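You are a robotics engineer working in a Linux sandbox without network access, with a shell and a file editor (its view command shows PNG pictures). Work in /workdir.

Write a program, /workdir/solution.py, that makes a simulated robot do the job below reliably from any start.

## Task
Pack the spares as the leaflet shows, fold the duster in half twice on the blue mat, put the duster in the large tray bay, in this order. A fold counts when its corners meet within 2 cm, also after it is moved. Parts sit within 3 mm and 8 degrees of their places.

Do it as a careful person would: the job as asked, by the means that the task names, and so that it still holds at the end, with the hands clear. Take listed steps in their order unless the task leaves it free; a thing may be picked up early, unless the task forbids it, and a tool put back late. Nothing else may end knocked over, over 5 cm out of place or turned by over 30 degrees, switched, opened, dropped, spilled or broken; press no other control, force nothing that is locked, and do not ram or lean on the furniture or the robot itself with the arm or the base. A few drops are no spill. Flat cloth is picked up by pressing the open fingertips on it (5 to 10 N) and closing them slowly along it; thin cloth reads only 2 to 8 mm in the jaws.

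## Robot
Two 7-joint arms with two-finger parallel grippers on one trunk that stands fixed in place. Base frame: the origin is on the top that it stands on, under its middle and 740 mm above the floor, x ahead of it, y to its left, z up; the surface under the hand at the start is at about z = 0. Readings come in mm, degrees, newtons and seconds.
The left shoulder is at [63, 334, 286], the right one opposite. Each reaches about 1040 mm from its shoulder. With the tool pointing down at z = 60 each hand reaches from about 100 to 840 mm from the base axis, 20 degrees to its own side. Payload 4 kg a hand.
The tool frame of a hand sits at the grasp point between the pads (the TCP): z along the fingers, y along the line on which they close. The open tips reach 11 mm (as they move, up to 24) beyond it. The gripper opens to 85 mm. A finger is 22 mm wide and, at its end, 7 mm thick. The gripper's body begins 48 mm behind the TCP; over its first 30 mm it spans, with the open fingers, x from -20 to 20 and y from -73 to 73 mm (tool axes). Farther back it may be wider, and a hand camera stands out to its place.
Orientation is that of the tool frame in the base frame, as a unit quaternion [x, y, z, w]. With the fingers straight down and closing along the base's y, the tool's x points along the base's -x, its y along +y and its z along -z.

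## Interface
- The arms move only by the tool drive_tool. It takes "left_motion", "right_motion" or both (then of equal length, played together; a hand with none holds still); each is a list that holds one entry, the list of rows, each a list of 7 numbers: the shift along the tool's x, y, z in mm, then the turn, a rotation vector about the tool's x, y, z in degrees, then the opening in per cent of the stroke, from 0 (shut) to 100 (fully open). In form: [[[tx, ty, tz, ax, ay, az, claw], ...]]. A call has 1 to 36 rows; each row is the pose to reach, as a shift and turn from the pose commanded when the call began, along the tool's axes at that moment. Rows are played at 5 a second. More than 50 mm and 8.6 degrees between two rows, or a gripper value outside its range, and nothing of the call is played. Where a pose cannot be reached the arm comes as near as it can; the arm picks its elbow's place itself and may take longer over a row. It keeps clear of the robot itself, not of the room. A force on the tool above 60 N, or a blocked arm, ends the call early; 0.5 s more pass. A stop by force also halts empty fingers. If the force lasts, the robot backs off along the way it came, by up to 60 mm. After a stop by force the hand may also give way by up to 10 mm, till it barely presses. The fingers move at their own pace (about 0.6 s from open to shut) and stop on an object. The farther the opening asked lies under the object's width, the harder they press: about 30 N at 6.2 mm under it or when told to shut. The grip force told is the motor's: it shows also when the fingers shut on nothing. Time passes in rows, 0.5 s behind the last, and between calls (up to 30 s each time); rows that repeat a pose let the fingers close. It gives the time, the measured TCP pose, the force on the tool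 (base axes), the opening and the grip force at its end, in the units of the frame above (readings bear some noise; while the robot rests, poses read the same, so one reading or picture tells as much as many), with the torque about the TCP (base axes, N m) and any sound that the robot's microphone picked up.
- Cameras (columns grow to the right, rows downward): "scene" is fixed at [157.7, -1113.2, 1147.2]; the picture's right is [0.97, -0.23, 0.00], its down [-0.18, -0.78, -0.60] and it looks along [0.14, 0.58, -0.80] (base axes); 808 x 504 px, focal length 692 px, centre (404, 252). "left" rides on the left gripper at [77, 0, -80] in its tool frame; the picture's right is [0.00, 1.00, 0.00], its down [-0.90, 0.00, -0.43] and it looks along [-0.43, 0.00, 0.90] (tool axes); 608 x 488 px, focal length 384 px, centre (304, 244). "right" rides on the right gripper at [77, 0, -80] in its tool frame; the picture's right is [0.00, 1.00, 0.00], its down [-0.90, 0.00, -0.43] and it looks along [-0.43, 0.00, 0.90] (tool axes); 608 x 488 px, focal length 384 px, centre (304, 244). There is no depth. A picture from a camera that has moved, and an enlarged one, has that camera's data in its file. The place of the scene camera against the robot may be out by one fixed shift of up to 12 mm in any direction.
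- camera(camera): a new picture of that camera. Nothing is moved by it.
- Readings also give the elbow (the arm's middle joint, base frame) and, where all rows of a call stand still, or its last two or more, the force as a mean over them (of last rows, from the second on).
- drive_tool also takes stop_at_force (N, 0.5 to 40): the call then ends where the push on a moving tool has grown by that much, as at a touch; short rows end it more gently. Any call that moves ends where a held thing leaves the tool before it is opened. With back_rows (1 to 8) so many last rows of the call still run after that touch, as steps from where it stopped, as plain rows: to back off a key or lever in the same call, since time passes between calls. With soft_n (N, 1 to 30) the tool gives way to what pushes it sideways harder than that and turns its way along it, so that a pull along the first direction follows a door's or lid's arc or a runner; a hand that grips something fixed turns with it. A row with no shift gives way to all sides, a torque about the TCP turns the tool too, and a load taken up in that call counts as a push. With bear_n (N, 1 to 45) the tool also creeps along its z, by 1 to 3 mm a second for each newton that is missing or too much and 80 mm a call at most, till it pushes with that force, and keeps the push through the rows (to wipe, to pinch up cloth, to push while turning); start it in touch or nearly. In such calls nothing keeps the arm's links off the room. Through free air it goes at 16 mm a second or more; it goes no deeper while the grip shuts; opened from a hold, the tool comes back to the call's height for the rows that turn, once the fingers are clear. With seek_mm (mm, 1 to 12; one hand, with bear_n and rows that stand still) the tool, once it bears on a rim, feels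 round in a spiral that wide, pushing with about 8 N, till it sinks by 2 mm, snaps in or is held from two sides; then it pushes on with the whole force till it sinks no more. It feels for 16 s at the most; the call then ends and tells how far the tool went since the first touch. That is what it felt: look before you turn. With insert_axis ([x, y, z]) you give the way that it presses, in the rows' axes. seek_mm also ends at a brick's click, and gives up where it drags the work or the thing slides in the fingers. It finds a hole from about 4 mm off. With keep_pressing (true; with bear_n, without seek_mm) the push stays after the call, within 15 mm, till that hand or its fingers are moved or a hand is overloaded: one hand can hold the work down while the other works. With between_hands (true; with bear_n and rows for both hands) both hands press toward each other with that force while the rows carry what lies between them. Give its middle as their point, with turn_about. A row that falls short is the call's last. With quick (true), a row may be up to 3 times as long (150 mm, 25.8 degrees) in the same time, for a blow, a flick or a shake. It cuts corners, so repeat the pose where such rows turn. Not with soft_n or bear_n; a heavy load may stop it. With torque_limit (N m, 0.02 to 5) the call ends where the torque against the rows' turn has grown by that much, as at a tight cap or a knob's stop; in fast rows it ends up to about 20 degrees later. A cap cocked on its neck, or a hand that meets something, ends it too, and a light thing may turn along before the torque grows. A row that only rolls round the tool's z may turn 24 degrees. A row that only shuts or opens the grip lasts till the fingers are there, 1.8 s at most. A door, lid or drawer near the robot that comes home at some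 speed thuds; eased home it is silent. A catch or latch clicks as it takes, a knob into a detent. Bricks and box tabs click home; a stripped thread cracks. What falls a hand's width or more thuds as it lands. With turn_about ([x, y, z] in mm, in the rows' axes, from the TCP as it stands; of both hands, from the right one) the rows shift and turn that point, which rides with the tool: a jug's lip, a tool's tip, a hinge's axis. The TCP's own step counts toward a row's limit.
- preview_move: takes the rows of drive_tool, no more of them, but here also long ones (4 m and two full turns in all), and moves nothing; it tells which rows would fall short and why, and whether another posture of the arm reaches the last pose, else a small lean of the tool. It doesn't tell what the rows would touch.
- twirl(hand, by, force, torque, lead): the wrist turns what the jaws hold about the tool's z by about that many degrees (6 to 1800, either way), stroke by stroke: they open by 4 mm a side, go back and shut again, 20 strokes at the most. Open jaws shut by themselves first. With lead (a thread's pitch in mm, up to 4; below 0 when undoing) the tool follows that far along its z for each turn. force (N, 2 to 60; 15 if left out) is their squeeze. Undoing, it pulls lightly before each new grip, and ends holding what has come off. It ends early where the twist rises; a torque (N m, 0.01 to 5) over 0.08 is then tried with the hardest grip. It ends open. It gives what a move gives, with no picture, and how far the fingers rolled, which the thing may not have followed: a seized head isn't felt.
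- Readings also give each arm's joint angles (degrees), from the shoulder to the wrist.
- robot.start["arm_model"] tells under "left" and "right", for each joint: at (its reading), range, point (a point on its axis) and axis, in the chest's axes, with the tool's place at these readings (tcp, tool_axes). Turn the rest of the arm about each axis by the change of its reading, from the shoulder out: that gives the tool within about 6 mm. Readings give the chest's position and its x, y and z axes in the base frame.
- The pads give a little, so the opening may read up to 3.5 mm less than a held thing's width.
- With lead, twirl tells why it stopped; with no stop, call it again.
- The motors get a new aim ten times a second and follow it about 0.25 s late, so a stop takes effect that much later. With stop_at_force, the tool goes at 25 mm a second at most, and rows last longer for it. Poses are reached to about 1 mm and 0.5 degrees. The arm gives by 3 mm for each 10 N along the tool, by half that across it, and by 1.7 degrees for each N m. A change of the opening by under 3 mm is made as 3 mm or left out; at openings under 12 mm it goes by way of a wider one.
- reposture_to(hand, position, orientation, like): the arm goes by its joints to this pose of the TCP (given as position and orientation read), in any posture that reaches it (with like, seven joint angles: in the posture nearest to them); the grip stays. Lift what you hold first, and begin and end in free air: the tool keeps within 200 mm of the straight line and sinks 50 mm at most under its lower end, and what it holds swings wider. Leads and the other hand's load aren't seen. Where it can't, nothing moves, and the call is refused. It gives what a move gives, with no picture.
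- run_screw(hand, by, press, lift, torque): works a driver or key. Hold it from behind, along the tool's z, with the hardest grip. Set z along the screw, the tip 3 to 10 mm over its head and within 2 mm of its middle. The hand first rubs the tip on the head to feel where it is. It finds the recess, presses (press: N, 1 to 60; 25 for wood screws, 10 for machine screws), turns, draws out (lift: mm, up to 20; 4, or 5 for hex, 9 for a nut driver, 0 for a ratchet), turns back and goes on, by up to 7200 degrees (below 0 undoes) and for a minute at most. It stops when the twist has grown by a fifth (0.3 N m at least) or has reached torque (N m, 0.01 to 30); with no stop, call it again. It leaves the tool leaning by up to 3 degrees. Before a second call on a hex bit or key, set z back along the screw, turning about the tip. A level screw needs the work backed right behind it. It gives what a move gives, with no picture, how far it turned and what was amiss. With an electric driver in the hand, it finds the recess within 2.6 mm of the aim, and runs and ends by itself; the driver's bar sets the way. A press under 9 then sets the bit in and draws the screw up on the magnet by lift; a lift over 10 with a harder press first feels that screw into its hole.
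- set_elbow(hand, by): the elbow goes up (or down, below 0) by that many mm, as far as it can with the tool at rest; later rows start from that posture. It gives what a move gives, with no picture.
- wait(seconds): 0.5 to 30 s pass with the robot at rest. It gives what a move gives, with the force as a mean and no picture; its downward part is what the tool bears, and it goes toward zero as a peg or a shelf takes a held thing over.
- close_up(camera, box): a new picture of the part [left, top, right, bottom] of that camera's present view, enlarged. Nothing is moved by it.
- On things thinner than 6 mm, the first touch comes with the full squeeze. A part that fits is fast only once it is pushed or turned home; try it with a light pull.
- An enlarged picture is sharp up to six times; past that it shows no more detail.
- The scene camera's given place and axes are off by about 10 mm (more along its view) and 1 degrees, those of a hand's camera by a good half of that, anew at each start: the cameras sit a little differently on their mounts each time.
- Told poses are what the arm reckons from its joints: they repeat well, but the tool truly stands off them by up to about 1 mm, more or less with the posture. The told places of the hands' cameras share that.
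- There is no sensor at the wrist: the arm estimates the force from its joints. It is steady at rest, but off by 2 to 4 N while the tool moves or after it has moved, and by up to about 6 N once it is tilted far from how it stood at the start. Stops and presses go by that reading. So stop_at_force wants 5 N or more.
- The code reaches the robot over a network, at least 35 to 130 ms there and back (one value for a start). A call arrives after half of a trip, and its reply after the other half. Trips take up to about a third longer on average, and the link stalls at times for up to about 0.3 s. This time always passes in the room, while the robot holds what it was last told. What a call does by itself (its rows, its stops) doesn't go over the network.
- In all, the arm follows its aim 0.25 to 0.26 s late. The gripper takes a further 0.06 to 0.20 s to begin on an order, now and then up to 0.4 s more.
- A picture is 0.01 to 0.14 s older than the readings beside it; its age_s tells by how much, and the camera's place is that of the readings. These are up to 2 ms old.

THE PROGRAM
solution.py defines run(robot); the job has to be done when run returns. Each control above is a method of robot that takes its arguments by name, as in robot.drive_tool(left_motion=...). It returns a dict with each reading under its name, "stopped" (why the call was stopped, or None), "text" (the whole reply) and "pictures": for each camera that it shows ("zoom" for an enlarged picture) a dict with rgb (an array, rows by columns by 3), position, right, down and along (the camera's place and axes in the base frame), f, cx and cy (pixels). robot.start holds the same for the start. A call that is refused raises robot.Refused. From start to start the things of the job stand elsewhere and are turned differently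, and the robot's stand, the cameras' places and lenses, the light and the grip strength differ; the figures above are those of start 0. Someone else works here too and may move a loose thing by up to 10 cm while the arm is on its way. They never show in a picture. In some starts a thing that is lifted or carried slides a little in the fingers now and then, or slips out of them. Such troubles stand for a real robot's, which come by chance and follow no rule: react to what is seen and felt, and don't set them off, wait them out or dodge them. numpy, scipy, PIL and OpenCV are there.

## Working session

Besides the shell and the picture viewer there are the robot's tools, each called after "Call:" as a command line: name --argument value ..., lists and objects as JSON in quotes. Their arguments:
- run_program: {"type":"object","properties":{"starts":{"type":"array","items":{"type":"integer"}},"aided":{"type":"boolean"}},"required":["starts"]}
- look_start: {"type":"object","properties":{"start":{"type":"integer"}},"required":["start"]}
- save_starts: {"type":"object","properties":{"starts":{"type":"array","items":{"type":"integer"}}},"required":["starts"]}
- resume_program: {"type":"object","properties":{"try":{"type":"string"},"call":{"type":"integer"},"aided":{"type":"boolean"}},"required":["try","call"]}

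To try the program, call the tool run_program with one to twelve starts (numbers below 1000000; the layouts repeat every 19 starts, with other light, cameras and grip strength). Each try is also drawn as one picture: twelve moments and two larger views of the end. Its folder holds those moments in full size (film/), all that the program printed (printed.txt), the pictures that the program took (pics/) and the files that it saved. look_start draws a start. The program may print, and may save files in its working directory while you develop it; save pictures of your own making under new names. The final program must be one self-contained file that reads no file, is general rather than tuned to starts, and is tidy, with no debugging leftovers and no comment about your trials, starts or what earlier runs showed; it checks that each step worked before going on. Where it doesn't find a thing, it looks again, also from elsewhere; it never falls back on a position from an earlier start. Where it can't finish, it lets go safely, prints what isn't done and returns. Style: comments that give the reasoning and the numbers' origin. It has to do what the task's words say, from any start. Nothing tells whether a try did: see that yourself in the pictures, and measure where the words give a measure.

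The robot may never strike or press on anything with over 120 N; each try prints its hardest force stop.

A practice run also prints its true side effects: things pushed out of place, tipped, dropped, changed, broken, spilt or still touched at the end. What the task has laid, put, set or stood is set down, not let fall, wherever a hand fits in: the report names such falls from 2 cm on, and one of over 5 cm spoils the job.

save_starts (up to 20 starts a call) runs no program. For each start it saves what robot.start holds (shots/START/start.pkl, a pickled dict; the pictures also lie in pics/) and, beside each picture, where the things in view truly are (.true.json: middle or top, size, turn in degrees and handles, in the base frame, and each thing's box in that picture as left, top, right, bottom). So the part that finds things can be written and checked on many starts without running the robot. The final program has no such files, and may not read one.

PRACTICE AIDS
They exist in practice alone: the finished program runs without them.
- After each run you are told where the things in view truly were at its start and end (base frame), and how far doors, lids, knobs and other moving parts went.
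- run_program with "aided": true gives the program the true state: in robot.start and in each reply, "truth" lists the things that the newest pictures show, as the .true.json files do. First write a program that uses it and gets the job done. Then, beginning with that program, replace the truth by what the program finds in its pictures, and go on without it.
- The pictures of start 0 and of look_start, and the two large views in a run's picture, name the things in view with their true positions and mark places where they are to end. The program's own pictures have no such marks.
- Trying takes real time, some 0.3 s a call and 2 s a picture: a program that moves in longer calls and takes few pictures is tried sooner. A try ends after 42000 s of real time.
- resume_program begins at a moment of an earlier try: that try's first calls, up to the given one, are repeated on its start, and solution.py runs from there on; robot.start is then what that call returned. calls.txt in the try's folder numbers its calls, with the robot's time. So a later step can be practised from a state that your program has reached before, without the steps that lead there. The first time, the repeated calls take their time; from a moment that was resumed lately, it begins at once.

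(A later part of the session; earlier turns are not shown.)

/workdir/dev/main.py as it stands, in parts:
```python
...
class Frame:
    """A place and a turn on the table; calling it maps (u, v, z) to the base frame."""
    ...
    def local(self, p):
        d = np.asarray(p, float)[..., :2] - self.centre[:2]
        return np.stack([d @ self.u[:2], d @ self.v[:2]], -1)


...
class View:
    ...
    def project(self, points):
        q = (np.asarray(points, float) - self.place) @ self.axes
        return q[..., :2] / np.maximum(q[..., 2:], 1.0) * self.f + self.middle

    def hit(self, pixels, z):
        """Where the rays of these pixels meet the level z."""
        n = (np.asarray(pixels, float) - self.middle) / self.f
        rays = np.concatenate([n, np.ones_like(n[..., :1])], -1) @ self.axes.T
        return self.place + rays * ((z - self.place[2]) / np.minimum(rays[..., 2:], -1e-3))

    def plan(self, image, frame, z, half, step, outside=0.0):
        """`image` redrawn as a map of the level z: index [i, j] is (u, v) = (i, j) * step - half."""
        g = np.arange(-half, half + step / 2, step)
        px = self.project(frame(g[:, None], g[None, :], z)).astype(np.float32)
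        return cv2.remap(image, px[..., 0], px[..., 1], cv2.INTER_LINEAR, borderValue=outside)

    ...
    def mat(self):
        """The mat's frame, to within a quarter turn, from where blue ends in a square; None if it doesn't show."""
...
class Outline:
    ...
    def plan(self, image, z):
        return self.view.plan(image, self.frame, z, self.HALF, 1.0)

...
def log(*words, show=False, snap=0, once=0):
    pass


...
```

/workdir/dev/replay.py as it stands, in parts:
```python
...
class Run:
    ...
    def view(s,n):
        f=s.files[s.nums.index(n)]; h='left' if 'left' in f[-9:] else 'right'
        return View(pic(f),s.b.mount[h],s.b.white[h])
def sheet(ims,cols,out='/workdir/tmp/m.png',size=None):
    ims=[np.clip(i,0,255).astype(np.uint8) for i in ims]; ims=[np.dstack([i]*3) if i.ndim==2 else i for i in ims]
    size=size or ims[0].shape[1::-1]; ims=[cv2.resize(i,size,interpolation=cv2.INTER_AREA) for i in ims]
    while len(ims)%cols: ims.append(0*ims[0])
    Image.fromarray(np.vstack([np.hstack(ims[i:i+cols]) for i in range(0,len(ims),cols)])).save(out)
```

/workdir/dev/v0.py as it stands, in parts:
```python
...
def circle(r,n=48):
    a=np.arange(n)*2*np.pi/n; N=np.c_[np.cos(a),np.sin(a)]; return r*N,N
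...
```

```bash
cd /workdir && cat dev/src/a_head.py dev/src/d_bench.py
```

```text
"""Pack the spares, fold the duster twice on the mat and lay it in the large tray bay.

Lengths are in mm and angles in degrees. Sizes of the things are their catalogue sizes;
where the things stand is always read from the pictures of the two hand cameras.
"""
import cv2
import numpy as np
from scipy import ndimage
from scipy.optimize import least_squares
from scipy.spatial.transform import Rotation

HANDS = ("left", "right")
UP = np.array([0.0, 0.0, 1.0])
STROKE = 85.0                              # full opening of the jaws
CAMERA_AT = np.array([77.0, 0.0, -80.0])   # hand camera in the tool frame
CAMERA_TILT = 25.5                         # its axis against the tool's: asin(0.43)
WRIST = 310.0                              # TCP to the centre of the wrist
SHOULDER = {"left": np.array([63.0, 334, 286]), "right": np.array([63.0, -334, 286])}
FOLDED_ARM = 262.0                         # least shoulder-to-wrist span the elbow allows

# The tray in its own frame: u along the rows of holders, v from the bay to the holders.
TRAY_HALF = (113.0, 165.0)
TRAY_FLOOR, TRAY_RIM = 4.0, 24.0
BAY_CENTRE, BAY_HALF = (0.0, -64.0), (110.0, 95.0)
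DIVIDER = 31.0                             # v of the wall between the bay and the holders
RING_TOP, RING_WALL = 20.0, 3.0
MAT_HALF, MAT_TOP = 190.0, 3.0
DUSTER = 270.0                             # side of the open duster


class Spare:
    """A part. `bands` are its stretches as (colour, width, (from height, to height)), the telling one
    first; `tips` is the height above its foot at which the fingertips hold it; `seat` is its holder
    in the tray frame and `holder` that holder's colour."""

    def __init__(self, name, size, height, bands, tips, seat, holder):
        self.name, self.size, self.height, self.bands = name, size, height, bands
        self.tips, self.seat, self.holder = tips, seat, holder
        self.colour, _, self.band = bands[0]
        self.boxy = size[0] != size[1]
        self.two_headed = bands[0][0] == bands[-1][0]   # both ends look alike from afar
        self.radius = np.hypot(*size) / 2 if self.boxy else size[0] / 2
        self.play = 1.0 if self.boxy else 1.5     # between it and its holder, each side
        self.skin, self.normals, self.paint = self.sample()
        self.colours = np.array([colour for colour, _, _ in bands])[self.paint]

    def sample(self):
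        """Some 300 evenly spread points of the surface, with their normals and their band's number."""
        x, y, z = grid = np.mgrid[-20:20, -20:20, -2:66] + 0.5
        solid = np.zeros(x.shape, int)
        for k, (_, width, (low, high)) in enumerate(self.bands):
            across = (abs(x) < width / 2) & (abs(y) < self.size[1] / 2) if self.boxy else np.hypot(x, y) < width / 2
            solid[across & (low < z) & (z < high)] = k + 1
        slope = -np.array(np.gradient(ndimage.gaussian_filter(np.float32(solid > 0), 1.0)))
        shell = np.flatnonzero((solid > 0) & ~ndimage.binary_erosion(solid > 0))
        chosen = np.random.default_rng(0).permutation(shell)[:300]
        normals = slope.reshape(3, -1).T[chosen]
        normals /= np.linalg.norm(normals, axis=1, keepdims=True) + 1e-9
        return grid.reshape(3, -1).T[chosen] + normals / 2, normals, solid.ravel()[chosen] - 1


def nozzle(colour, u):
    return Spare(colour + " nozzle", (18, 18), 46, ((colour, 18, (13, 31)), ("brass", 18, (0, 13))), 19, (u, 65), colour)


# In the order of the leaflet's steps 2 to 7, each with the holder that the leaflet shows.
SPARES = (
    Spare("oil dropper", (30, 30), 74, (("amber", 30, (1, 47)), ("amber", 23, (47, 52)), ("plain", 16, (52, 64))),
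          26, (-81, 129), "amber"),
    Spare("grease pot", (36, 36), 32, (("blue", 36, (24, 32)), ("plain", 34, (0, 24))), 20, (-27, 129), "blue"),
    Spare("test wire spool", (33, 33), 34, (("black", 33, (32, 34)), ("copper", 30, (2, 32)), ("black", 33, (0, 2))),
          20, (27, 129), "brown"),
    Spare("fuse pack", (36, 22), 32, (("plain", 36, (0, 32)),), 19, (81, 129), "bright"),
    Spare("spare sensor", (22, 22), 46, (("black", 22, (36, 46)), ("plain", 21, (0, 36))), 22, (81, 65), "black"),
    nozzle("green", 27), nozzle("yellow", -27), nozzle("red", -81),
)
RINGED = tuple(s for s in SPARES if s.holder in ("amber", "blue", "green", "yellow", "red"))   # these mark the tray


class Trouble(Exception):
    """A step that could not be finished."""


def heading(angle):
    a = np.radians(angle)
    return np.array([np.cos(a), np.sin(a), 0.0])


def bearing(d):
    return np.degrees(np.arctan2(d[1], d[0]))


def wrap(angle, period=360.0):
    return (angle + period / 2) % period - period / 2


def unit(d):
    return d / max(np.linalg.norm(d), 1e-9)


def at_height(p, z):
    return np.array([p[0], p[1], z], float)


class Frame:
    """A place and a turn on the table; calling it maps (u, v, z) to the base frame."""

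    def __init__(self, centre, yaw):
        self.centre, self.yaw = at_height(centre, 0), float(yaw)
        self.u, self.v = heading(yaw), heading(yaw + 90)

    def __call__(self, u, v, z=0.0):
        u, v, z = (np.asarray(x, float)[..., None] for x in (u, v, z))
        return self.centre + u * self.u + v * self.v + z * UP

    def local(self, p):
        d = np.asarray(p, float)[..., :2] - self.centre[:2]
        return np.stack([d @ self.u[:2], d @ self.v[:2]], -1)


# --------------------------------------------------------------------------- the bench

PARKED = {"left": Pose((220, 110, 330), 135), "right": Pose((420, -470, 330), 135)}
ELBOW_UP = {"left": [54, -5, 0, 107, 0, 78, -2], "right": [-21, 10, 0, 91, 0, 79, -21]}   # joints there, with the rolls at 0
HOVER = 165.0   # TCP height from which what lies under the tool shows clear of the fingers and their load


class Bench:
    """The robot with what it has learnt about its cameras and the table."""

    def __init__(self, robot):
        self.robot, self.arms = robot, Arms(robot)
        self.mount = {hand: np.zeros(6) for hand in HANDS}
        self.white = {hand: np.ones(3) for hand in HANDS}
        self.tray = self.mat = None

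    def look(self, hand, pose=None):
        if pose is not None:
            self.arms.go(**{hand: pose})
        picture = self.robot.camera(camera=hand)["pictures"][hand]
        return View(picture, self.mount[hand], self.white[hand])

    def park(self, hand):
        """Up and back toward the arm's own side, in one line: a stretched arm can't go straight up.
        Work near its foot can wind the upper arm round, which would cost it reach; that is undone here."""
        arms, pose = self.arms, PARKED[hand]
        if np.linalg.norm(arms.aim[hand].place - pose.place) > 5:
            arms.go(**{hand: pose})
        if abs(np.subtract(arms.now[hand + "_joint angles"], ELBOW_UP[hand])).max() > 35:
            arms.reposture(hand, pose, ELBOW_UP[hand])

    def find_tray(self):
        """Look over the right arm's part of the table until the tray shows."""
        for x, y in ((400, -430), (480, -300), (420, -600), (300, -560), (560, -460)):
            tray = self.look("right", Pose((x, y, 330), 135)).tray()
            if tray is not None:
                self.tray = tray
                return
        raise Trouble("the tray was not found")

    def rings(self, view, reach, spares=RINGED):
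        """Sightings of those empty holders that lie clear of the picture's edge and the fingers."""
        found = []
        for spare in spares:
            x, y = view.project(self.tray(*spare.seat, RING_TOP / 2))
            if 35 < x < 573 and 35 < y < (255 if abs(x - 304) < 150 else 300):
                centre, quality = view.holder(spare, self.tray, reach)
                if quality > 0.4:
                    found.append((view, spare, view.project(centre)))
        return found

    def learn_tray(self):
        """Find the tray. Its grey floor tells the right camera's colour cast, its rings the true mount."""
        self.find_tray()
        # Near and far, turned and shifted: only so do a mount's shift and its twist come apart.
        views = [self.look("right", Pose(self.tray(u, v, z), self.tray.yaw + yaw)) for u, v, z, yaw in
                 ((-30, 30, 300, 180), (-20, 90, 170, 180), (-30, 70, 160, 265), (40, 110, 290, 265), (-30, 110, 170, 90))]
        floor = np.concatenate([view.plan(view.rgb, Frame(self.tray(u, -10), 0), TRAY_FLOOR, 16, 2).reshape(-1, 3)
                                for view in views for u in (-55, 55)])
        grey = np.median(floor[floor.min(axis=1) > 75], axis=0)   # not the fingers, nor outside the picture
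        self.white["right"] = grey / grey[1]
        for view in views:
            view.set_white(self.white["right"])
        for reach in (20, 5):
            seen = [s for view in views for s in self.rings(view, reach)]
            if len(seen) < 10:
                return False
            self.mount["right"], self.tray, miss = fit_mount(
                views, lambda tray: [view.project(tray(*spare.seat, (TRAY_FLOOR + RING_TOP) / 2)) - px for view, spare, px in seen],
                self.tray, self.mount["right"])
        log("calibrated right", self.mount["right"], len(seen), miss, self.tray.centre, self.tray.yaw)
        return miss < 0.6

    def learn_mat(self):
        """Find the mat, with its u toward the tray. Its blue and its edges calibrate the left camera."""
        for x, y in ((130, -110), (300, -100), (200, 50), (250, -220)):
            view = self.look("left", Pose.looking((x, y, 0), 480, 135))
            if (mat := view.mat()) is not None:
                break
        else:
            return False
        toward = bearing(self.tray.centre - mat.centre)
        self.mat = mat = Frame(mat.centre, toward + wrap(mat.yaw - toward, 90))
        blue = np.median(view.rgb[view.colour("mat") > 0.9], axis=0)
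        self.white["left"] = blue / blue[1] / np.exp((-0.31, 0, 0.26))   # the mat's own colour under white light
        views = [self.look("left", Pose.looking(mat(u, v), distance, mat.yaw + yaw, slant)) for u, v, distance, yaw, slant in
                 ((-40, 40, 480, 180, 0), (-110, 150, 240, 180, 25), (-70, 90, 330, 100, 20), (90, 110, 250, 180, 5), (20, 90, 400, 260, 10))]
        for reach in (25, 6):
            seen = [(view, k, view.mat_edge(Frame(self.mat.centre, self.mat.yaw + k), reach)) for view in views for k in (0, 90, 180, 270)]
            if sum(len(px) for _, _, px in seen) < 60:
                return False
            self.mount["left"], self.mat, miss = fit_mount(
                views, lambda mat: [(Frame(mat.centre, mat.yaw + k).local(view.hit(px, MAT_TOP))[:, 0] - MAT_HALF)
                                    * view.f / view.place[2] for view, k, px in seen], self.mat, self.mount["left"])
        log("calibrated left", self.mount["left"], sum(len(px) for _, _, px in seen), miss, self.mat.centre, self.mat.yaw, show=True)
        return miss < 0.6

    def get_bearings(self):
        self.arms.jaws(left=0, right=0)   # shut fingers hide least of the picture
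        self.park("left")
        if not any(self.learn_tray() for _ in range(3)):
            raise Trouble("the right camera could not be calibrated on the tray's rings")
        self.park("right")
        if not any(self.learn_mat() for _ in range(3)):
            raise Trouble("the blue mat was not found")
        self.park("left")
```

```bash
cd /workdir && python3 - <<'E'
import sys; sys.path.insert(0,'dev')
from replay import *
R=Run('186_start32')
print([n for n in R.nums if 130<n<150])
ims=[]
for n in (137,138,142,144):
    f=R.files[R.nums.index(n)]; print(f)
    ims.append(cv2.resize(np.array(Image.open(f).convert('RGB')),(700,480)))
sheet(ims,2)
E
```

```text
[137, 138, 142, 144]
/workdir/runs/186_start32/pics/168_right.png
/workdir/runs/186_start32/pics/169_left.png
/workdir/runs/186_start32/pics/174_scene.png
/workdir/runs/186_start32/pics/176_left.png
```

View /workdir/tmp/m.png

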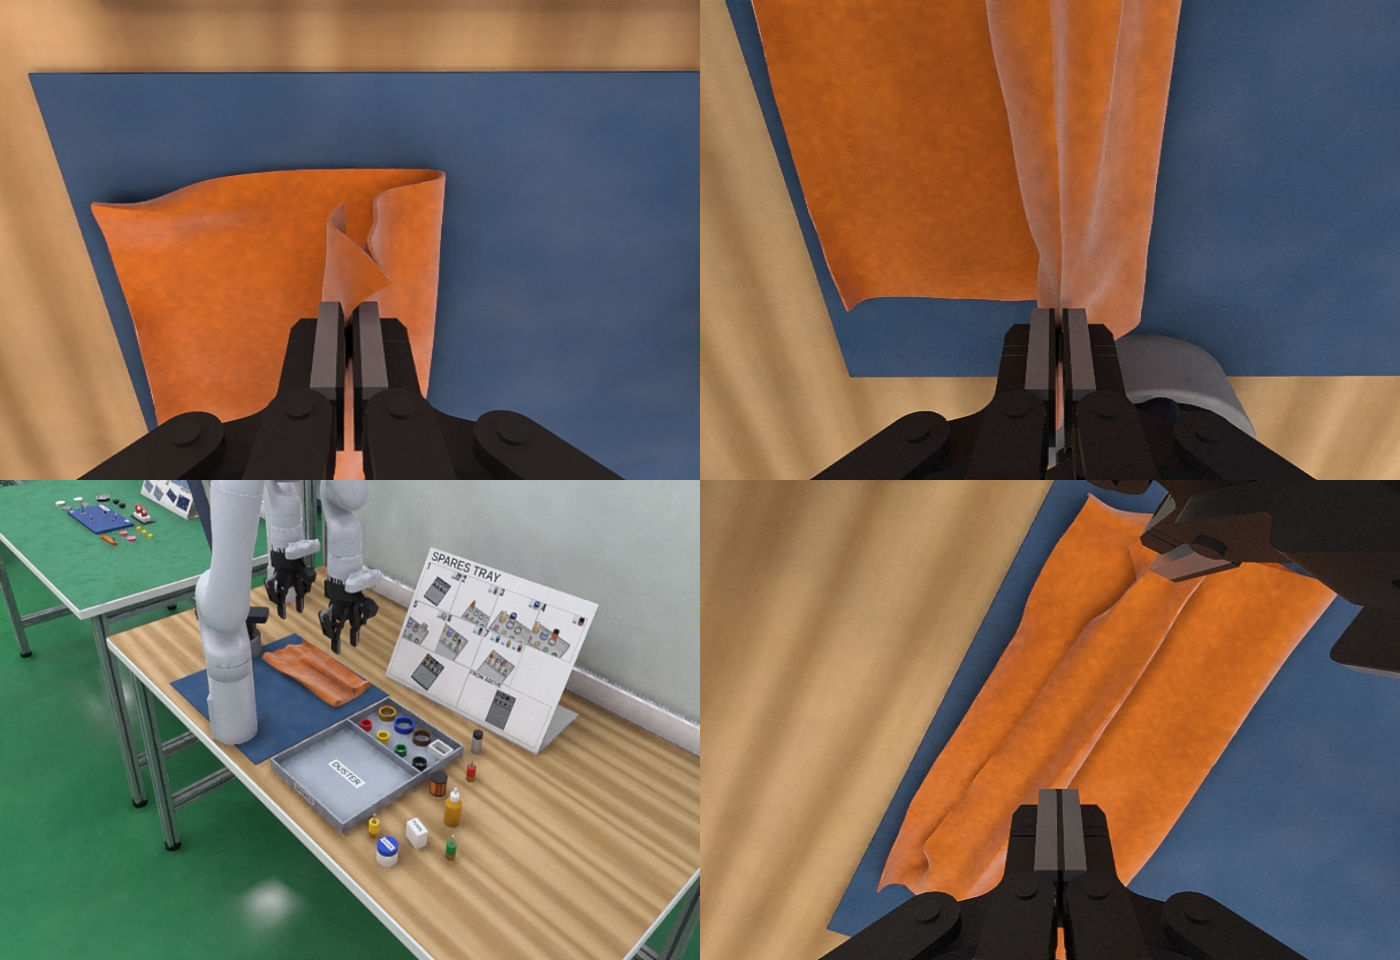

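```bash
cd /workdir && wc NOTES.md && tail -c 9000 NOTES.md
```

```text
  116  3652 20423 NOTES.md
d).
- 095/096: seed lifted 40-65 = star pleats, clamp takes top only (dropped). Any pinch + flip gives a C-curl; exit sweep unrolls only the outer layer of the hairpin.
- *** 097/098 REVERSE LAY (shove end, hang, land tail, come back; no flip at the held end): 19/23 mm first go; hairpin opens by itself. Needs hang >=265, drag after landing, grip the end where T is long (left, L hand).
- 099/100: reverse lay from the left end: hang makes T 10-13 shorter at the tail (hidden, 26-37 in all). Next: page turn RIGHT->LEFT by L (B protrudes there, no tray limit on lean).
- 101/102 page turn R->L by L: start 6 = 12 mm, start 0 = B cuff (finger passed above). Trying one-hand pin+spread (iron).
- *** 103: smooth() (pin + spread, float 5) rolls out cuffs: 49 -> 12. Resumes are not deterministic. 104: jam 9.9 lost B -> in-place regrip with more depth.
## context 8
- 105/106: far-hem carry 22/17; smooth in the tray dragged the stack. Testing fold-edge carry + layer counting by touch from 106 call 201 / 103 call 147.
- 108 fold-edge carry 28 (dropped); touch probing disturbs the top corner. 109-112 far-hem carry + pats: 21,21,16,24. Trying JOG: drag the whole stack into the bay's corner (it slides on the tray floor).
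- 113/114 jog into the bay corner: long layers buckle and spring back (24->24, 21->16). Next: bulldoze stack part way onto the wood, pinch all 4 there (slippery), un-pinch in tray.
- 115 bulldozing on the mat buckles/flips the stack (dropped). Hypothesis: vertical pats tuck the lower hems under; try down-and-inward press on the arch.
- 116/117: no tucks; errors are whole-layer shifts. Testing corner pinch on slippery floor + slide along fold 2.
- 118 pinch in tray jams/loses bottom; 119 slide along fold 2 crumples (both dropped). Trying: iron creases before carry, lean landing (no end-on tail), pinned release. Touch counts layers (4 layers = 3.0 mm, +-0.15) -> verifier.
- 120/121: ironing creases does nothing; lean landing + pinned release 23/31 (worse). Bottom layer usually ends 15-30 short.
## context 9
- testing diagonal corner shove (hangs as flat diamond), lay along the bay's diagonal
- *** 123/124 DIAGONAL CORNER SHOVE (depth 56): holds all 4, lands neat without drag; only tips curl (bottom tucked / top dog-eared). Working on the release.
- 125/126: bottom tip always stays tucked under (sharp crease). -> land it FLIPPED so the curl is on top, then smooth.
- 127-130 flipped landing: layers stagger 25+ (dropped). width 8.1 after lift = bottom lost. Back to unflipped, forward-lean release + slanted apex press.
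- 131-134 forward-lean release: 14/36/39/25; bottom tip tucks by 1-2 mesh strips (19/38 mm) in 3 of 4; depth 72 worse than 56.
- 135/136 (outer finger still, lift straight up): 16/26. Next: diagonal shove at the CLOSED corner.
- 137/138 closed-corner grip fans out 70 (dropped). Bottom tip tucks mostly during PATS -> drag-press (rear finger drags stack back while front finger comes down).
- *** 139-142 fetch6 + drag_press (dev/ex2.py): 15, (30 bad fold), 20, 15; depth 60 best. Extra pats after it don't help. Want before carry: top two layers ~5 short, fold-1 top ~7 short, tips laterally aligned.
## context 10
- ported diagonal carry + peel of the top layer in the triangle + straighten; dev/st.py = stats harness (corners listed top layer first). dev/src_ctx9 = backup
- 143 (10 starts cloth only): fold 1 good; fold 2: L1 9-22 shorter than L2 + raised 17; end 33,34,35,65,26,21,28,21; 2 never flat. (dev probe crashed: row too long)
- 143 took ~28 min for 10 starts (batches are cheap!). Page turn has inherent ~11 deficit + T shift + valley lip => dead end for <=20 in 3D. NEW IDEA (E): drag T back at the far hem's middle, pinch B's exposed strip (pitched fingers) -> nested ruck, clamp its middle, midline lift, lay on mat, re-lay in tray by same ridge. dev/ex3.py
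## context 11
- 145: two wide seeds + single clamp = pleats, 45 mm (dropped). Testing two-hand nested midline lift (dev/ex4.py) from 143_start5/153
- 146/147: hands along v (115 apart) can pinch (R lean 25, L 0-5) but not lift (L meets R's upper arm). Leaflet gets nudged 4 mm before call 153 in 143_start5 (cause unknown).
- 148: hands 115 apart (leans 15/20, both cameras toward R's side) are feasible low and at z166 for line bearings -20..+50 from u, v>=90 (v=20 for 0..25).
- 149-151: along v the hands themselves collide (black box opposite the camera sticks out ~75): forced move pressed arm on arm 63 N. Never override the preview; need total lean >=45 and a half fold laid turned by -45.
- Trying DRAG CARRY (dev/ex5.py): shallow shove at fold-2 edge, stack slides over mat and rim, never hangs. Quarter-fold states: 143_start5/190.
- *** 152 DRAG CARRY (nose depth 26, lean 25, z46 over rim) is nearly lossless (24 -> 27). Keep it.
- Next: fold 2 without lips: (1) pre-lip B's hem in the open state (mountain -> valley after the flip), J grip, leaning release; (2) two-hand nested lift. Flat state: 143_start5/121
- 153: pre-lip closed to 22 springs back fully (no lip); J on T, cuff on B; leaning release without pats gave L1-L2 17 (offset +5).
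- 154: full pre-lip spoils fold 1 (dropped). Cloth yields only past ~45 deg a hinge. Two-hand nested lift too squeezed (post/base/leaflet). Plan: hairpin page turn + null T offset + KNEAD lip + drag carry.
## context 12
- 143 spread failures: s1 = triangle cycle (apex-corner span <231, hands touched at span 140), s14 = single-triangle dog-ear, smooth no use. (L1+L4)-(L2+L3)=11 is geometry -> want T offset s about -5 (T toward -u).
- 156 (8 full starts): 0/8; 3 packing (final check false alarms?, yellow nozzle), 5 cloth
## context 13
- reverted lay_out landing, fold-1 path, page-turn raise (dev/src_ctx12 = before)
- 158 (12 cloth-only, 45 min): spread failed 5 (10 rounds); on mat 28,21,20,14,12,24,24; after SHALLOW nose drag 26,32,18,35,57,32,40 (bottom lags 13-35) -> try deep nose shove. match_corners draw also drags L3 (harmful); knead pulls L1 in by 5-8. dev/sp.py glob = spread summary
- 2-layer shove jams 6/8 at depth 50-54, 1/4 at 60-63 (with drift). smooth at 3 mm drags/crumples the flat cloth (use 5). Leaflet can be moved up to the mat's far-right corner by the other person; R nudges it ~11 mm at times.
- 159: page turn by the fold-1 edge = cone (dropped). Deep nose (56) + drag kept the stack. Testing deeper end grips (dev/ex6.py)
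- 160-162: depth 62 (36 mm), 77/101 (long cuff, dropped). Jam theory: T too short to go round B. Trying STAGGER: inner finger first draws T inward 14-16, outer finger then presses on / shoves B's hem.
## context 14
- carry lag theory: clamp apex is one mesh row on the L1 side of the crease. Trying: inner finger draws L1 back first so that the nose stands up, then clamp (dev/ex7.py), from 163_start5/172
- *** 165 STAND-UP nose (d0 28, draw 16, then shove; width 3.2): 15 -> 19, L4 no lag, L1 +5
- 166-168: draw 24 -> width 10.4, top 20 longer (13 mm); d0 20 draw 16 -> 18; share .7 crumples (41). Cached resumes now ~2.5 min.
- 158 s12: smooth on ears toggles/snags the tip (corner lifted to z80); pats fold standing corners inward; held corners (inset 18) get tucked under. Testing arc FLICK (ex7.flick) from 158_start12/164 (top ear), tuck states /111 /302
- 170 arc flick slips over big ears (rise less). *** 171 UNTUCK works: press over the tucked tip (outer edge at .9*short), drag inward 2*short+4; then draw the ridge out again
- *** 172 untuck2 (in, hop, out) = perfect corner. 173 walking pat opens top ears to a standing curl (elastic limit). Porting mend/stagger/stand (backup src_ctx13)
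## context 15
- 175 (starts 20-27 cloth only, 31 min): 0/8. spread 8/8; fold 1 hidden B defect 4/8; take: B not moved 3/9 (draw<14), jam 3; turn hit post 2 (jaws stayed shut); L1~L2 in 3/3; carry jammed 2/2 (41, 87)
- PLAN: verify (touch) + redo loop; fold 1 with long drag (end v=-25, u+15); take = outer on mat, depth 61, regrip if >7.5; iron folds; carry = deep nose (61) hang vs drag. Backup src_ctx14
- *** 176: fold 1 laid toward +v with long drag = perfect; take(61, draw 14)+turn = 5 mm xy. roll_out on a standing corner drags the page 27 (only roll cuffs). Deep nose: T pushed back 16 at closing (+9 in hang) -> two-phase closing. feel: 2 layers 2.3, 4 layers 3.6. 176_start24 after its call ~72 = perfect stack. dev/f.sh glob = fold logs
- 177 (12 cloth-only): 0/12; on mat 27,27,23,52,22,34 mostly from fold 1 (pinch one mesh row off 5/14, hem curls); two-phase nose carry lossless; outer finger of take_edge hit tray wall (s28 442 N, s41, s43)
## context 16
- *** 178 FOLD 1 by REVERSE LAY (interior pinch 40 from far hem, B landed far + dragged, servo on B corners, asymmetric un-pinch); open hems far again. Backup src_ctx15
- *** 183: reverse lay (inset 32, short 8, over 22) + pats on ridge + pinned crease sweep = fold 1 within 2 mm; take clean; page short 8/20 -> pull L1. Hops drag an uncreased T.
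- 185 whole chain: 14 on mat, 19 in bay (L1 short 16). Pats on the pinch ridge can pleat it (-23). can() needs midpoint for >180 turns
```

```bash
cd /workdir && for s in 41:150:172 31:222:233 34:356:366 36:369:379; do IFS=: read a b c <<<$s; echo == $a; awk -F'[][]' -v b=$b -v c=$c '$2>=b && $2<=c' runs/186_start$a/log.txt | cut -c1-200; done; awk '$1>=151 && $1<=160' runs/186_start41/joints.txt
```

```text
== 41
[150]  truth 164,-51,4 -108,-48,4 -109,226,1 164,224,1 |389 0.98
[150]  flat? 1.02 [269.4 275.5 269.6 276.6] [3.6 1.4 3.7 2.5] 5.11
[150]  FLAT 330 164,-51,4 164,224,1 -109,226,1 -108,-48,4 |389
[158]   pinched ('l', 29, 8.3) ('r', 28, 0.0)
[160]  REDO 358
[163]  truth 166,-39,4 -106,-34,4 -106,237,6 165,224,1 |388 0.97
[163]  flat? 1 [272.6 273.2 270.3 267.7] [6.2 0.4 5.3 2.4] 4.52
[163]  FLAT 362 166,-39,4 165,224,1 -106,237,6 -106,-34,4 |388
[170]   pinched ('l', 28, 4.4) ('r', 28, 0.0)
[172]  REDO 389
== 31
[222]  truth -128,-26,4 143,-33,12 136,233,12 -118,226,30 |370 0.94
[222]  flat? 0.99 [265.5 271.4 263.2 273.2] [3.5 0.7 8.9 4. ] 8.02
[222]  FLAT 485 143,-33,12 136,233,12 -118,226,30 -128,-26,4 |370
[230]   !! stopped in row 6 (right hand): the held thing left the tool; the commanded pose is now the measured one
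[231]   pinched ('l', 28, 0.0) ('r', 28, 2.3)
[233]  REDO 510
== 34
[356]  truth -101,216,10 172,211,14 172,-52,8 -101,-51,4 |382 0.98
[356]  flat? 1.02 [276.3 273.6 269.5 274.6] [4.6 4.  3.9 4.4] 5.8
[356]  FLAT 823 172,-52,8 172,211,14 -101,216,10 -101,-51,4 |382
[364]   pinched ('l', 28, 0.0) ('r', 29, 6.9)
[366]  REDO 851
== 36
[369]  truth 163,218,1 143,-42,13 -132,-29,4 -86,227,1 |385 0.95
[369]  flat? 0.98 [260.8 275.6 274.2 258.9] [ 1.9 10.3  7.8  3.9] 9.47
[369]  FLAT 827 143,-42,13 163,218,1 -86,227,1 -132,-29,4 |385
[377]   pinched ('l', 26, 0.0) ('r', 29, 6.0)
[379]  REDO 855
151 172 -76 220 : 59 22 -21 98 9 62 -38 | 340 -246 221 : 2 5 -15 119 2 56 -63
152 234 -23 112 : 50 28 -18 112 12 41 -30 | 380 -170 113 : 16 24 -14 119 10 37 -82
153 235 -22 45 : 53 36 -14 116 16 30 -34 | 380 -168 46 : 19 33 -10 123 13 25 -84
154 235 -22 26 : 54 39 -12 116 17 27 -34 | 380 -168 46 : 19 33 -10 123 13 25 -84
155 235 -23 26 : 54 39 -12 116 17 27 -34 | 380 -168 46 : 19 33 -10 123 13 25 -84
156 235 -23 26 : 54 39 -12 116 17 27 -34 | 380 -168 26 : 20 36 -8 123 14 21 -85
157 235 -23 26 : 54 39 -12 116 17 27 -34 | 380 -168 26 : 20 36 -8 123 14 22 -85
158 240 -20 29 : 54 38 -12 116 17 27 -34 | 380 -168 28 : 21 36 -8 123 13 22 -85
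159 241 -18 30 : 53 38 -13 116 17 27 -33 | 380 -168 27 : 21 36 -8 123 13 22 -85
160 235 -21 125 : 50 27 -18 112 11 44 -29 | 379 -169 128 : 17 22 -13 118 8 40 -80
```

```bash
cd /workdir && cat > tmp/v1.py <<'E'
import sys; sys.path.insert(0,'dev')
from replay import *
import re
ims=[]
for s in (29,30,31,32,33,34,35,36,38,43):
    R=Run(f'186_start{s}'); mat=R.b.mat; seen=False
    for l in open(R.dir+'/log.txt'):
        if 'FLAT' in l: seen=False
        if ' measure ' in l and not seen:
            seen=True; n=int(l[1:l.index(']')]); C=np.array([[float(x) for x in m] for m in re.findall(r'(-?\d+),(-?\d+),(-?\d+)',l)])
            v=R.view(n); F=Frame(mat(10,115),mat.yaw-90); im=np.ascontiguousarray(v.plan(v.rgb,F,8,170,.7)[110:380].astype(np.uint8))
            for c,col in zip(C,((0,255,0),(0,255,255),(0,255,255),(0,255,0))):
                p=v.hit(v.project(mat(*c)),8); a,b=(F.local(p)+170)/.7; cv2.circle(im,(int(b),int(a-110)),3,col,1)
            cv2.putText(im,f'{s}:{n}',(3,12),0,.45,(255,255,255)); ims.append(im)
sheet(ims,3)
E
python3 tmp/v1.py
```

```text
(no output)
```

View /workdir/tmp/m.png

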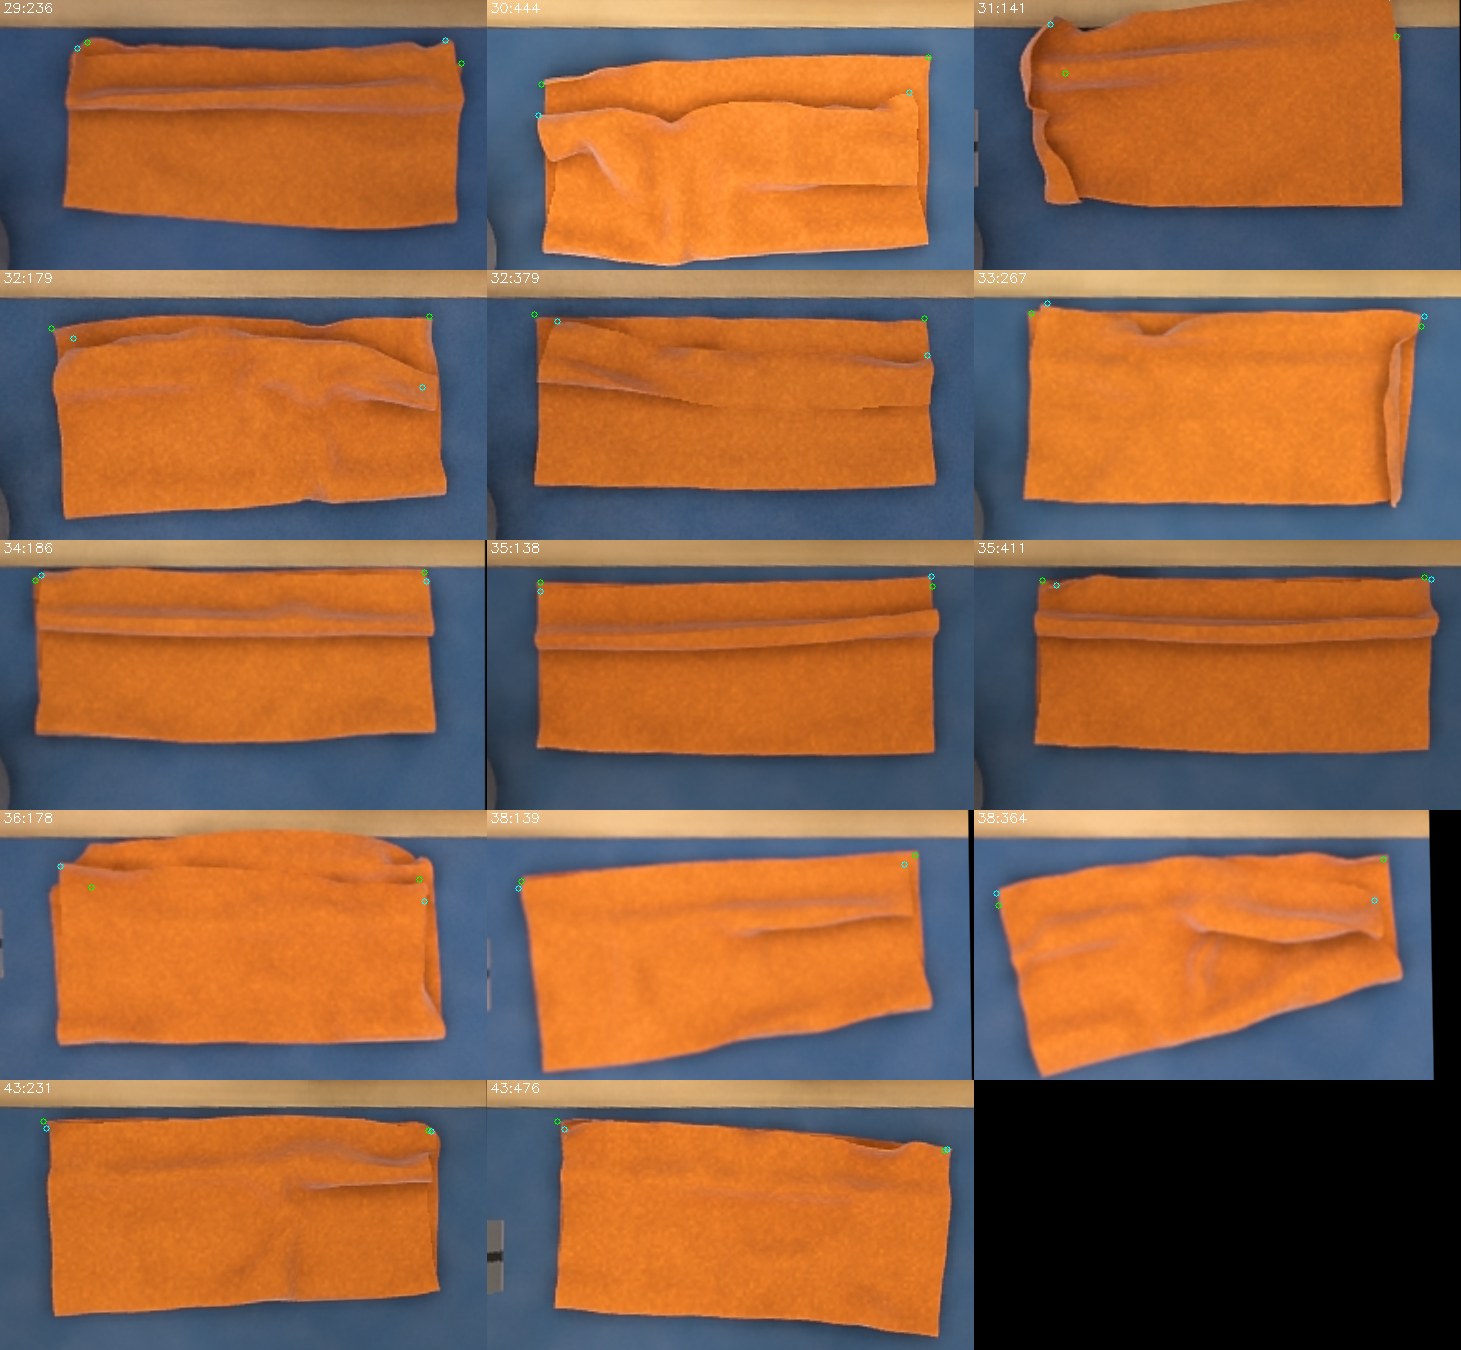

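```bash
cd /workdir && for b in 143 158 175 177; do echo "#### $b"; for d in runs/${b}_*; do awk -v n=$(basename $d) '/FLAT/{on=1; print n, $0; next} on&&/pinched/{print "    ",$0} on&&/(laid|once|half|HALF|measure|fold1|FOLD)/&&/[0-9],-?[0-9]+,/{print "    ",$0; on=0}' $d/log.txt | sed 's/  */ /g' | cut -c1-150 | awk '{printf "%s%s", (/FLAT/?"\n":" // "), $0}' ; done; echo; done | sed -E 's/\[[0-9]+\] //g; s/[0-9]+_start/s/; s/\|[0-9]+//g' | cut -c1-260
```

```text
#### 143

s0 FLAT 388 144,-74,11 160,194,5 -105,216,1 -130,-54,4  //  pinched ('l', 28, 3.9) ('r', 30, 2.0)
s13 FLAT 510 164,-68,4 172,207,1 -99,210,5 -110,-58,6  //  pinched ('l', 28, 4.8) ('r', 29, 3.6)
s2 FLAT 368 151,-71,4 161,200,4 -104,202,5 -121,-71,4  //  pinched ('l', 28, 2.5) ('r', 29, 10.1)
s3 FLAT 543 157,-77,4 150,180,17 -100,207,10 -117,-61,16  //  pinched ('l', 29, 2.0) ('r', 29, 4.5)
s4 FLAT 527 149,-57,10 156,212,5 -110,216,1 -126,-57,4  //  pinched ('l', 28, 4.2) ('r', 30, 7.6)
s5 FLAT 286 167,-56,4 162,221,5 -108,209,1 -103,-64,4  //  pinched ('l', 28, 2.0) ('r', 28, 3.2)
s6 FLAT 309 160,-68,6 155,198,4 -117,198,1 -97,-73,16  //  pinched ('l', 28, 4.1) ('r', 29, 2.0)
s7 FLAT 366 171,-62,4 159,212,1 -109,212,1 -99,-59,4  //  pinched ('l', 28, 2.0) ('r', 29, 2.0)
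#### 158

s0 FLAT 292 161,-57,4 162,216,1 -110,214,1 -112,-58,4  //  pinched ('l', 29, 3.6) ('r', 28, 2.0) //  measure [278.7 141.1 274.2 134.2] [ 9. 16.5 0.5 0.6] 14.12 True 164,143,17 168,150,7 -103,150,4 -102,133,13 
s11 FLAT 532 140,-93,4 130,185,4 -146,161,4 -115,-92,4  //  pinched ('l', 29, 1.9) ('r', 30, 1.9) //  measure [278.1 138.7 277.2 134.2] [4.1 2.6 1.8 0.4] 2.74 True 171,143,4 168,154,4 -107,159,18 -97,153,15 
s13 FLAT 251 150,-75,4 162,186,8 -113,188,4 -106,-60,4  //  pinched ('l', 28, 2.0) ('r', 30, 4.8) //  measure [283.3 154.1 273.3 133.1] [ 9.7 14. 2.7 9. ] 10.51 True 170,151,17 176,130,9 -94,146,6 -102,159,18 
s13 FLAT 487 157,-68,14 145,207,14 -127,189,6 -106,-84,4  //  pinched ('l', 28, 2.4) ('r', 30, 3.2) //  measure [280.5 131.9 269.6 138.9] [6.9 8.7 1. 2.1] 5.45 True 162,157,4 150,158,21 -116,135,6 -108,149,14 
s2 FLAT 313 160,-84,4 164,193,4 -111,192,4 -97,-82,14  //  pinched ('l', 28, 2.2) ('r', 29, 2.2) //  measure [273.4 136.6 272.8 138.3] [5. 3.1 2.8 0.3] 3.56 True 169,156,4 167,159,4 -106,158,14 -104,155,4 
s3 FLAT 468 154,-64,12 148,200,14 -105,217,6 -117,-55,5  //  pinched ('l', 30, 2.0) ('r', 29, 4.8) //  measure [278.3 135. 276.1 138.8] [5.7 5.8 8.5 0.9] 6.78 True 169,157,4 150,145,21 -108,151,15 -105,152,9 
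s6 FLAT 285 162,-54,4 162,216,3 -111,212,1 -114,-60,4  //  pinched ('l', 28, 2.7) ('r', 28, 2.7) //  measure [280.4 136.1 272.6 140.5] [6.5 3.8 0.6 0.2] 9.2 True 165,143,18 167,156,16 -103,158,8 -111,157,8 
s7 FLAT 506 173,-65,4 162,206,10 -105,204,5 -100,-67,13  //  pinched ('l', 28, 2.0) ('r', 29, 2.0) //  measure [280.9 134.6 272.6 132.9] [9.2 0.1 0.7 1.7] 6.79 True 172,145,9 163,155,18 -108,161,12 -100,158,10 
s8 FLAT 305 158,-82,4 166,190,6 -103,194,16 -113,-73,4  //  pinched ('l', 29, 4.2) ('r', 29, 1.9) //  measure [277.6 139.8 277. 133.2] [2.5 7.6 1.5 0.4] 5.53 True 166,152,11 164,158,13 -107,150,23 -106,156,10 
#### 175

s20 FLAT 387 141,-70,29 162,181,18 -108,192,4 -112,-80,4  //  pinched ('l', 29, 1.9) ('r', 30, 1.9) //  measure [279.7 142.7 265.7 126.7] [7.3 7. 4.4 1.2] 5.36 True 156,130,4 164,161,21 -104,157,6 -104,158,4 
s21 FLAT 384 160,-53,4 161,211,2 -107,209,1 -113,-58,4  //  pinched ('l', 28, 3.1) ('r', 29, 2.7) //  measure [281.8 121.4 274.7 137.3] [6.4 2. 2.4 2.4] 5.91 True 173,114,12 161,169,4 -109,151,4 -98,130,10 
s22 FLAT 263 167,-59,4 160,215,1 -99,218,13 -97,-56,4  //  pinched ('l', 28, 2.0) ('r', 28, 2.0) //  measure [264.7 134.4 271.3 134.4] [4.5 7.9 0.8 0.7] 7.53 True 160,156,4 156,158,5 -106,153,14 -59,119,18 
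s23 FLAT 184 165,-43,4 148,225,19 -114,207,18 -109,-53,10  //  pinched ('l', 28, 2.0) ('r', 28, 2.0) //  measure [275.7 137.5 273.9 129.9] [4.7 5.5 1.6 1.1] 4.66 True 175,155,5 167,152,23 -103,145,23 -100,155,8 
s23 FLAT 593 171,-47,10 160,220,11 -100,215,3 -91,-54,13  //  pinched ('l', 28, 2.0) ('r', 29, 2.0) //  measure [278.7 134.2 276.4 136.9] [8.5 3.1 0.5 1.2] 5.8 True 175,151,6 165,156,17 -95,157,20 -87,148,11 
s24 FLAT 228 160,-83,4 162,192,5 -111,177,20 -106,-82,20  //  pinched ('l', 28, 2.0) ('r', 29, 2.4) //  measure [274.3 134. 272.6 135.3] [2.9 5.6 0.5 0.4] 3.13 True 170,156,6 169,157,8 -105,148,22 -102,158,4 
s25 FLAT 265 166,-49,4 161,222,4 -102,211,16 -100,-56,4  //  pinched ('l', 28, 2.2) ('r', 28, 2.2) //  measure [272.8 140.9 269.5 134.5] [5.2 7. 1.2 1.4] 9.29 True 169,148,8 165,157,11 -103,156,10 -97,139,4 
s26 FLAT 312 154,-70,5 159,188,11 -101,186,22 -114,-81,4  //  pinched ('l', 29, 5.0) ('r', 30, 2.6) //  measure [283.4 126.5 275.7 131.9] [9.8 7.2 0.8 4.5] 8.45 True 157,130,19 164,138,26 -83,140,37 -116,145,8 
s26 FLAT 684 159,-74,4 141,193,4 -112,192,4 -102,-73,24  //  pinched ('l', 28, 3.6) ('r', 30, 2.0) //  measure [283. 138.2 273.3 133.5] [9.8 5.7 0.4 0.8] 8.75 True 173,142,19 164,157,22 -104,157,4 -97,156,4 
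s27 FLAT 304 164,-62,4 162,212,15 -103,214,7 -104,-51,26  //  pinched ('l', 29, 4.1) ('r', 28, 2.8) //  measure [274.9 124.5 271. 137.8] [8.3 2.7 1. 0.8] 6.94 True 170,158,4 167,156,19 -104,158,11 -87,147,4 
#### 177

s28 FLAT 221 156,208,14 160,-58,4 -109,-56,4 -109,207,15  //  pinched ('l', 29, 1.9) ('r', 30, 4.9) //  measure [286.6 136.7 272. 137.8] [12.6 4.4 2. 0.3] 8.75 True 176,51,4 184,62,7 -84,47,4 -99,48,4 
s29 FLAT 222 165,204,1 163,-64,6 -96,-68,19 -111,193,1  //  pinched ('l', 29, 4.0) ('r', 30, 9.6) //  measure [283.4 153.3 276. 133.8] [ 4.9 11.1 2.7 2.4] 7.69 True 183,49,7 173,61,8 -92,62,21 -95,40,16 
s30 FLAT 297 159,216,1 168,-59,4 -106,-62,4 -109,206,4  //  pinched ('l', 28, 5.2) ('r', 29, 2.0) //  measure [281.6 135. 272.6 136. ] [4.2 8. 1.4 0.5] 6.15 True 171,46,7 179,47,8 -96,45,11 -103,63,14 
s31 FLAT 172 164,187,4 154,-82,5 -112,-67,4 -98,184,26  //  pinched ('l', 28, 2.1) ('r', 30, 2.9) //  measure [294. 131.6 275.7 146.6] [20.2 4.1 0.5 0.5] 17.15 True 192,75,4 177,46,4 -99,47,4 -82,47,4 
s31 FLAT 700 160,222,6 167,-46,4 -103,-49,21 -109,217,1  //  pinched ('l', 28, 2.1) ('r', 29, 2.1) //  measure [276.6 134.3 276.6 138.4] [6.9 7.3 2. 0.9] 5.08 True 168,50,4 172,52,5 -96,52,24 -103,52,11 
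s34 FLAT 194 153,189,4 142,-75,14 -117,-68,4 -120,190,4  //  pinched ('l', 28, 3.6) ('r', 30, 2.8) //  measure [272.8 147.3 275.3 136.7] [3. 7.3 2.4 2.5] 6.64 True 180,90,18 172,55,31 -89,40,4 -93,74,18 
s35 FLAT 247 187,185,4 154,-78,22 -96,-67,4 -88,208,1  //  pinched ('l', 29, 2.0) ('r', 30, 2.0) //  measure [274.5 138.4 277.2 135.8] [7.1 5.7 0.2 1.6] 4.42 True 183,64,5 180,50,7 -89,46,4 -93,53,4 
s36 FLAT 221 174,206,1 164,-57,16 -99,-67,4 -90,202,1  //  pinched ('l', 28, 2.0) ('r', 29, 6.0) //  measure [272.3 131.1 286.9 154.6] [10.4 5.1 0.8 15.5] 17.54 True 194,82,4 164,42,17 -100,49,4 -77,51,11 
s36 FLAT 435 169,194,4 160,-67,23 -104,-71,4 -101,192,3  //  pinched ('l', 28, 4.4) ('r', 28, 2.0) //  measure [287.7 130.2 279.1 150.8] [20.7 2.2 0.8 2.4] 23.66 True 186,68,4 162,43,20 -105,49,9 -86,54,14 
s38 FLAT 186 173,204,2 174,-71,13 -91,-70,4 -96,191,6  //  pinched ('l', 29, 1.9) ('r', 29, 1.9) //  measure [274. 153. 271.8 128.5] [2.3 3.4 3.3 1.2] 6.23 True 180,61,4 183,54,16 -89,31,4 -87,62,7 
s41 FLAT 531 157,209,6 158,-59,7 -115,-61,4 -102,210,1  //  pinched ('l', 28, 2.3) ('r', 29, 0.0) //  measure [275.1 241.1 261.7 274.5] [7.7 1.9 3.3 1. ] 13.65 True 157,210,6 155,-59,8 -119,-43,4 -106,198,1 
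s41 FLAT 611 160,200,8 145,-71,8 -128,-57,4 -100,214,1  //  pinched ('l', 28, 4.4) ('r', 30, 2.1) //  measure [282.2 132.1 272.6 137.5] [11.4 6.3 0.7 0.9] 6.81 True 186,61,4 175,52,9 -97,52,11 -87,61,18 
s43 FLAT 599 141,203,25 165,-58,4 -109,-67,4 -116,208,12  //  pinched ('l', 28, 2.2) ('r', 28, 5.0) //  measure [289.3 136.9 275.6 137.6] [19.6 5.3 7.3 3.7] 14.69 True 164,49,4 180,68,4 -85,66,6 -107,57,4 
```

```bash
cd /workdir && for c in ctx11 ctx15; do echo "#### $c"; awk '/def fold_once/{on=1; print; next} on&&/    def /&&!/        def /{on=0} on' dev/src_$c/g_fold.py; done
```

```text
#### ctx11
    def fold_once(self, quad):
        """Lift it by its midline, so that both halves hang equally long, and lay them toward the near side."""
        left, right = (quad[1] + quad[2]) / 2, (quad[0] + quad[3]) / 2
        along = unit(right - left)
        yaw, off = 135 + wrap(bearing(along) + 45), P["bias"] * np.cross(UP, along)
        grips = {"left": self.reach("left", left + 35 * along + off, yaw, PINCH), "right": self.reach("right", right - 35 * along + off, yaw, PINCH)}
        self.arms.go(**self.ready())
        if self.pinch(grips):
            us = self.stations(self.arms.aim, 28)
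            self.arms.go(15.0, **self.raising(self.arms.aim, us, 166))
            self.track(us, [(205, 166)])
            self.track(us, [(190, 136), (153, 101), (115, 61), (75, 26), (35, 12)], 12.0)
            log("  held", self.arms.width("left"), self.arms.width("right"))
        self.let_go(*HANDS, gap=34.0)

#### ctx15
    def fold_once(self, quad):
        """Lift it by its midline, so that both halves hang equally long, and lay them toward the far side."""
        left, right = (quad[1] + quad[2]) / 2, (quad[0] + quad[3]) / 2
        along = unit(right - left)
        yaw = 135 + wrap(bearing(along) + 45)
        grips = {"left": self.reach("left", left + 35 * along, yaw, PINCH), "right": self.reach("right", right - 35 * along, yaw, PINCH)}
        self.arms.go(**self.ready())
        if self.pinch(grips):
            us = self.stations(self.arms.aim, 18)
            self.arms.go(15.0, **self.raising(self.arms.aim, us, 166))
            self.track(us, [(-45, 166)])
            # The hems are swept along the mat before they bear weight, so that none of them is left curled ahead.
            self.track(us, [(-38, 130), (15, 120), (55, 98), (115, 48), (150, 24), (170, 14)], 12.0)
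            log("  held", self.arms.width("left"), self.arms.width("right"))
        self.let_go(*HANDS, gap=34.0)
```

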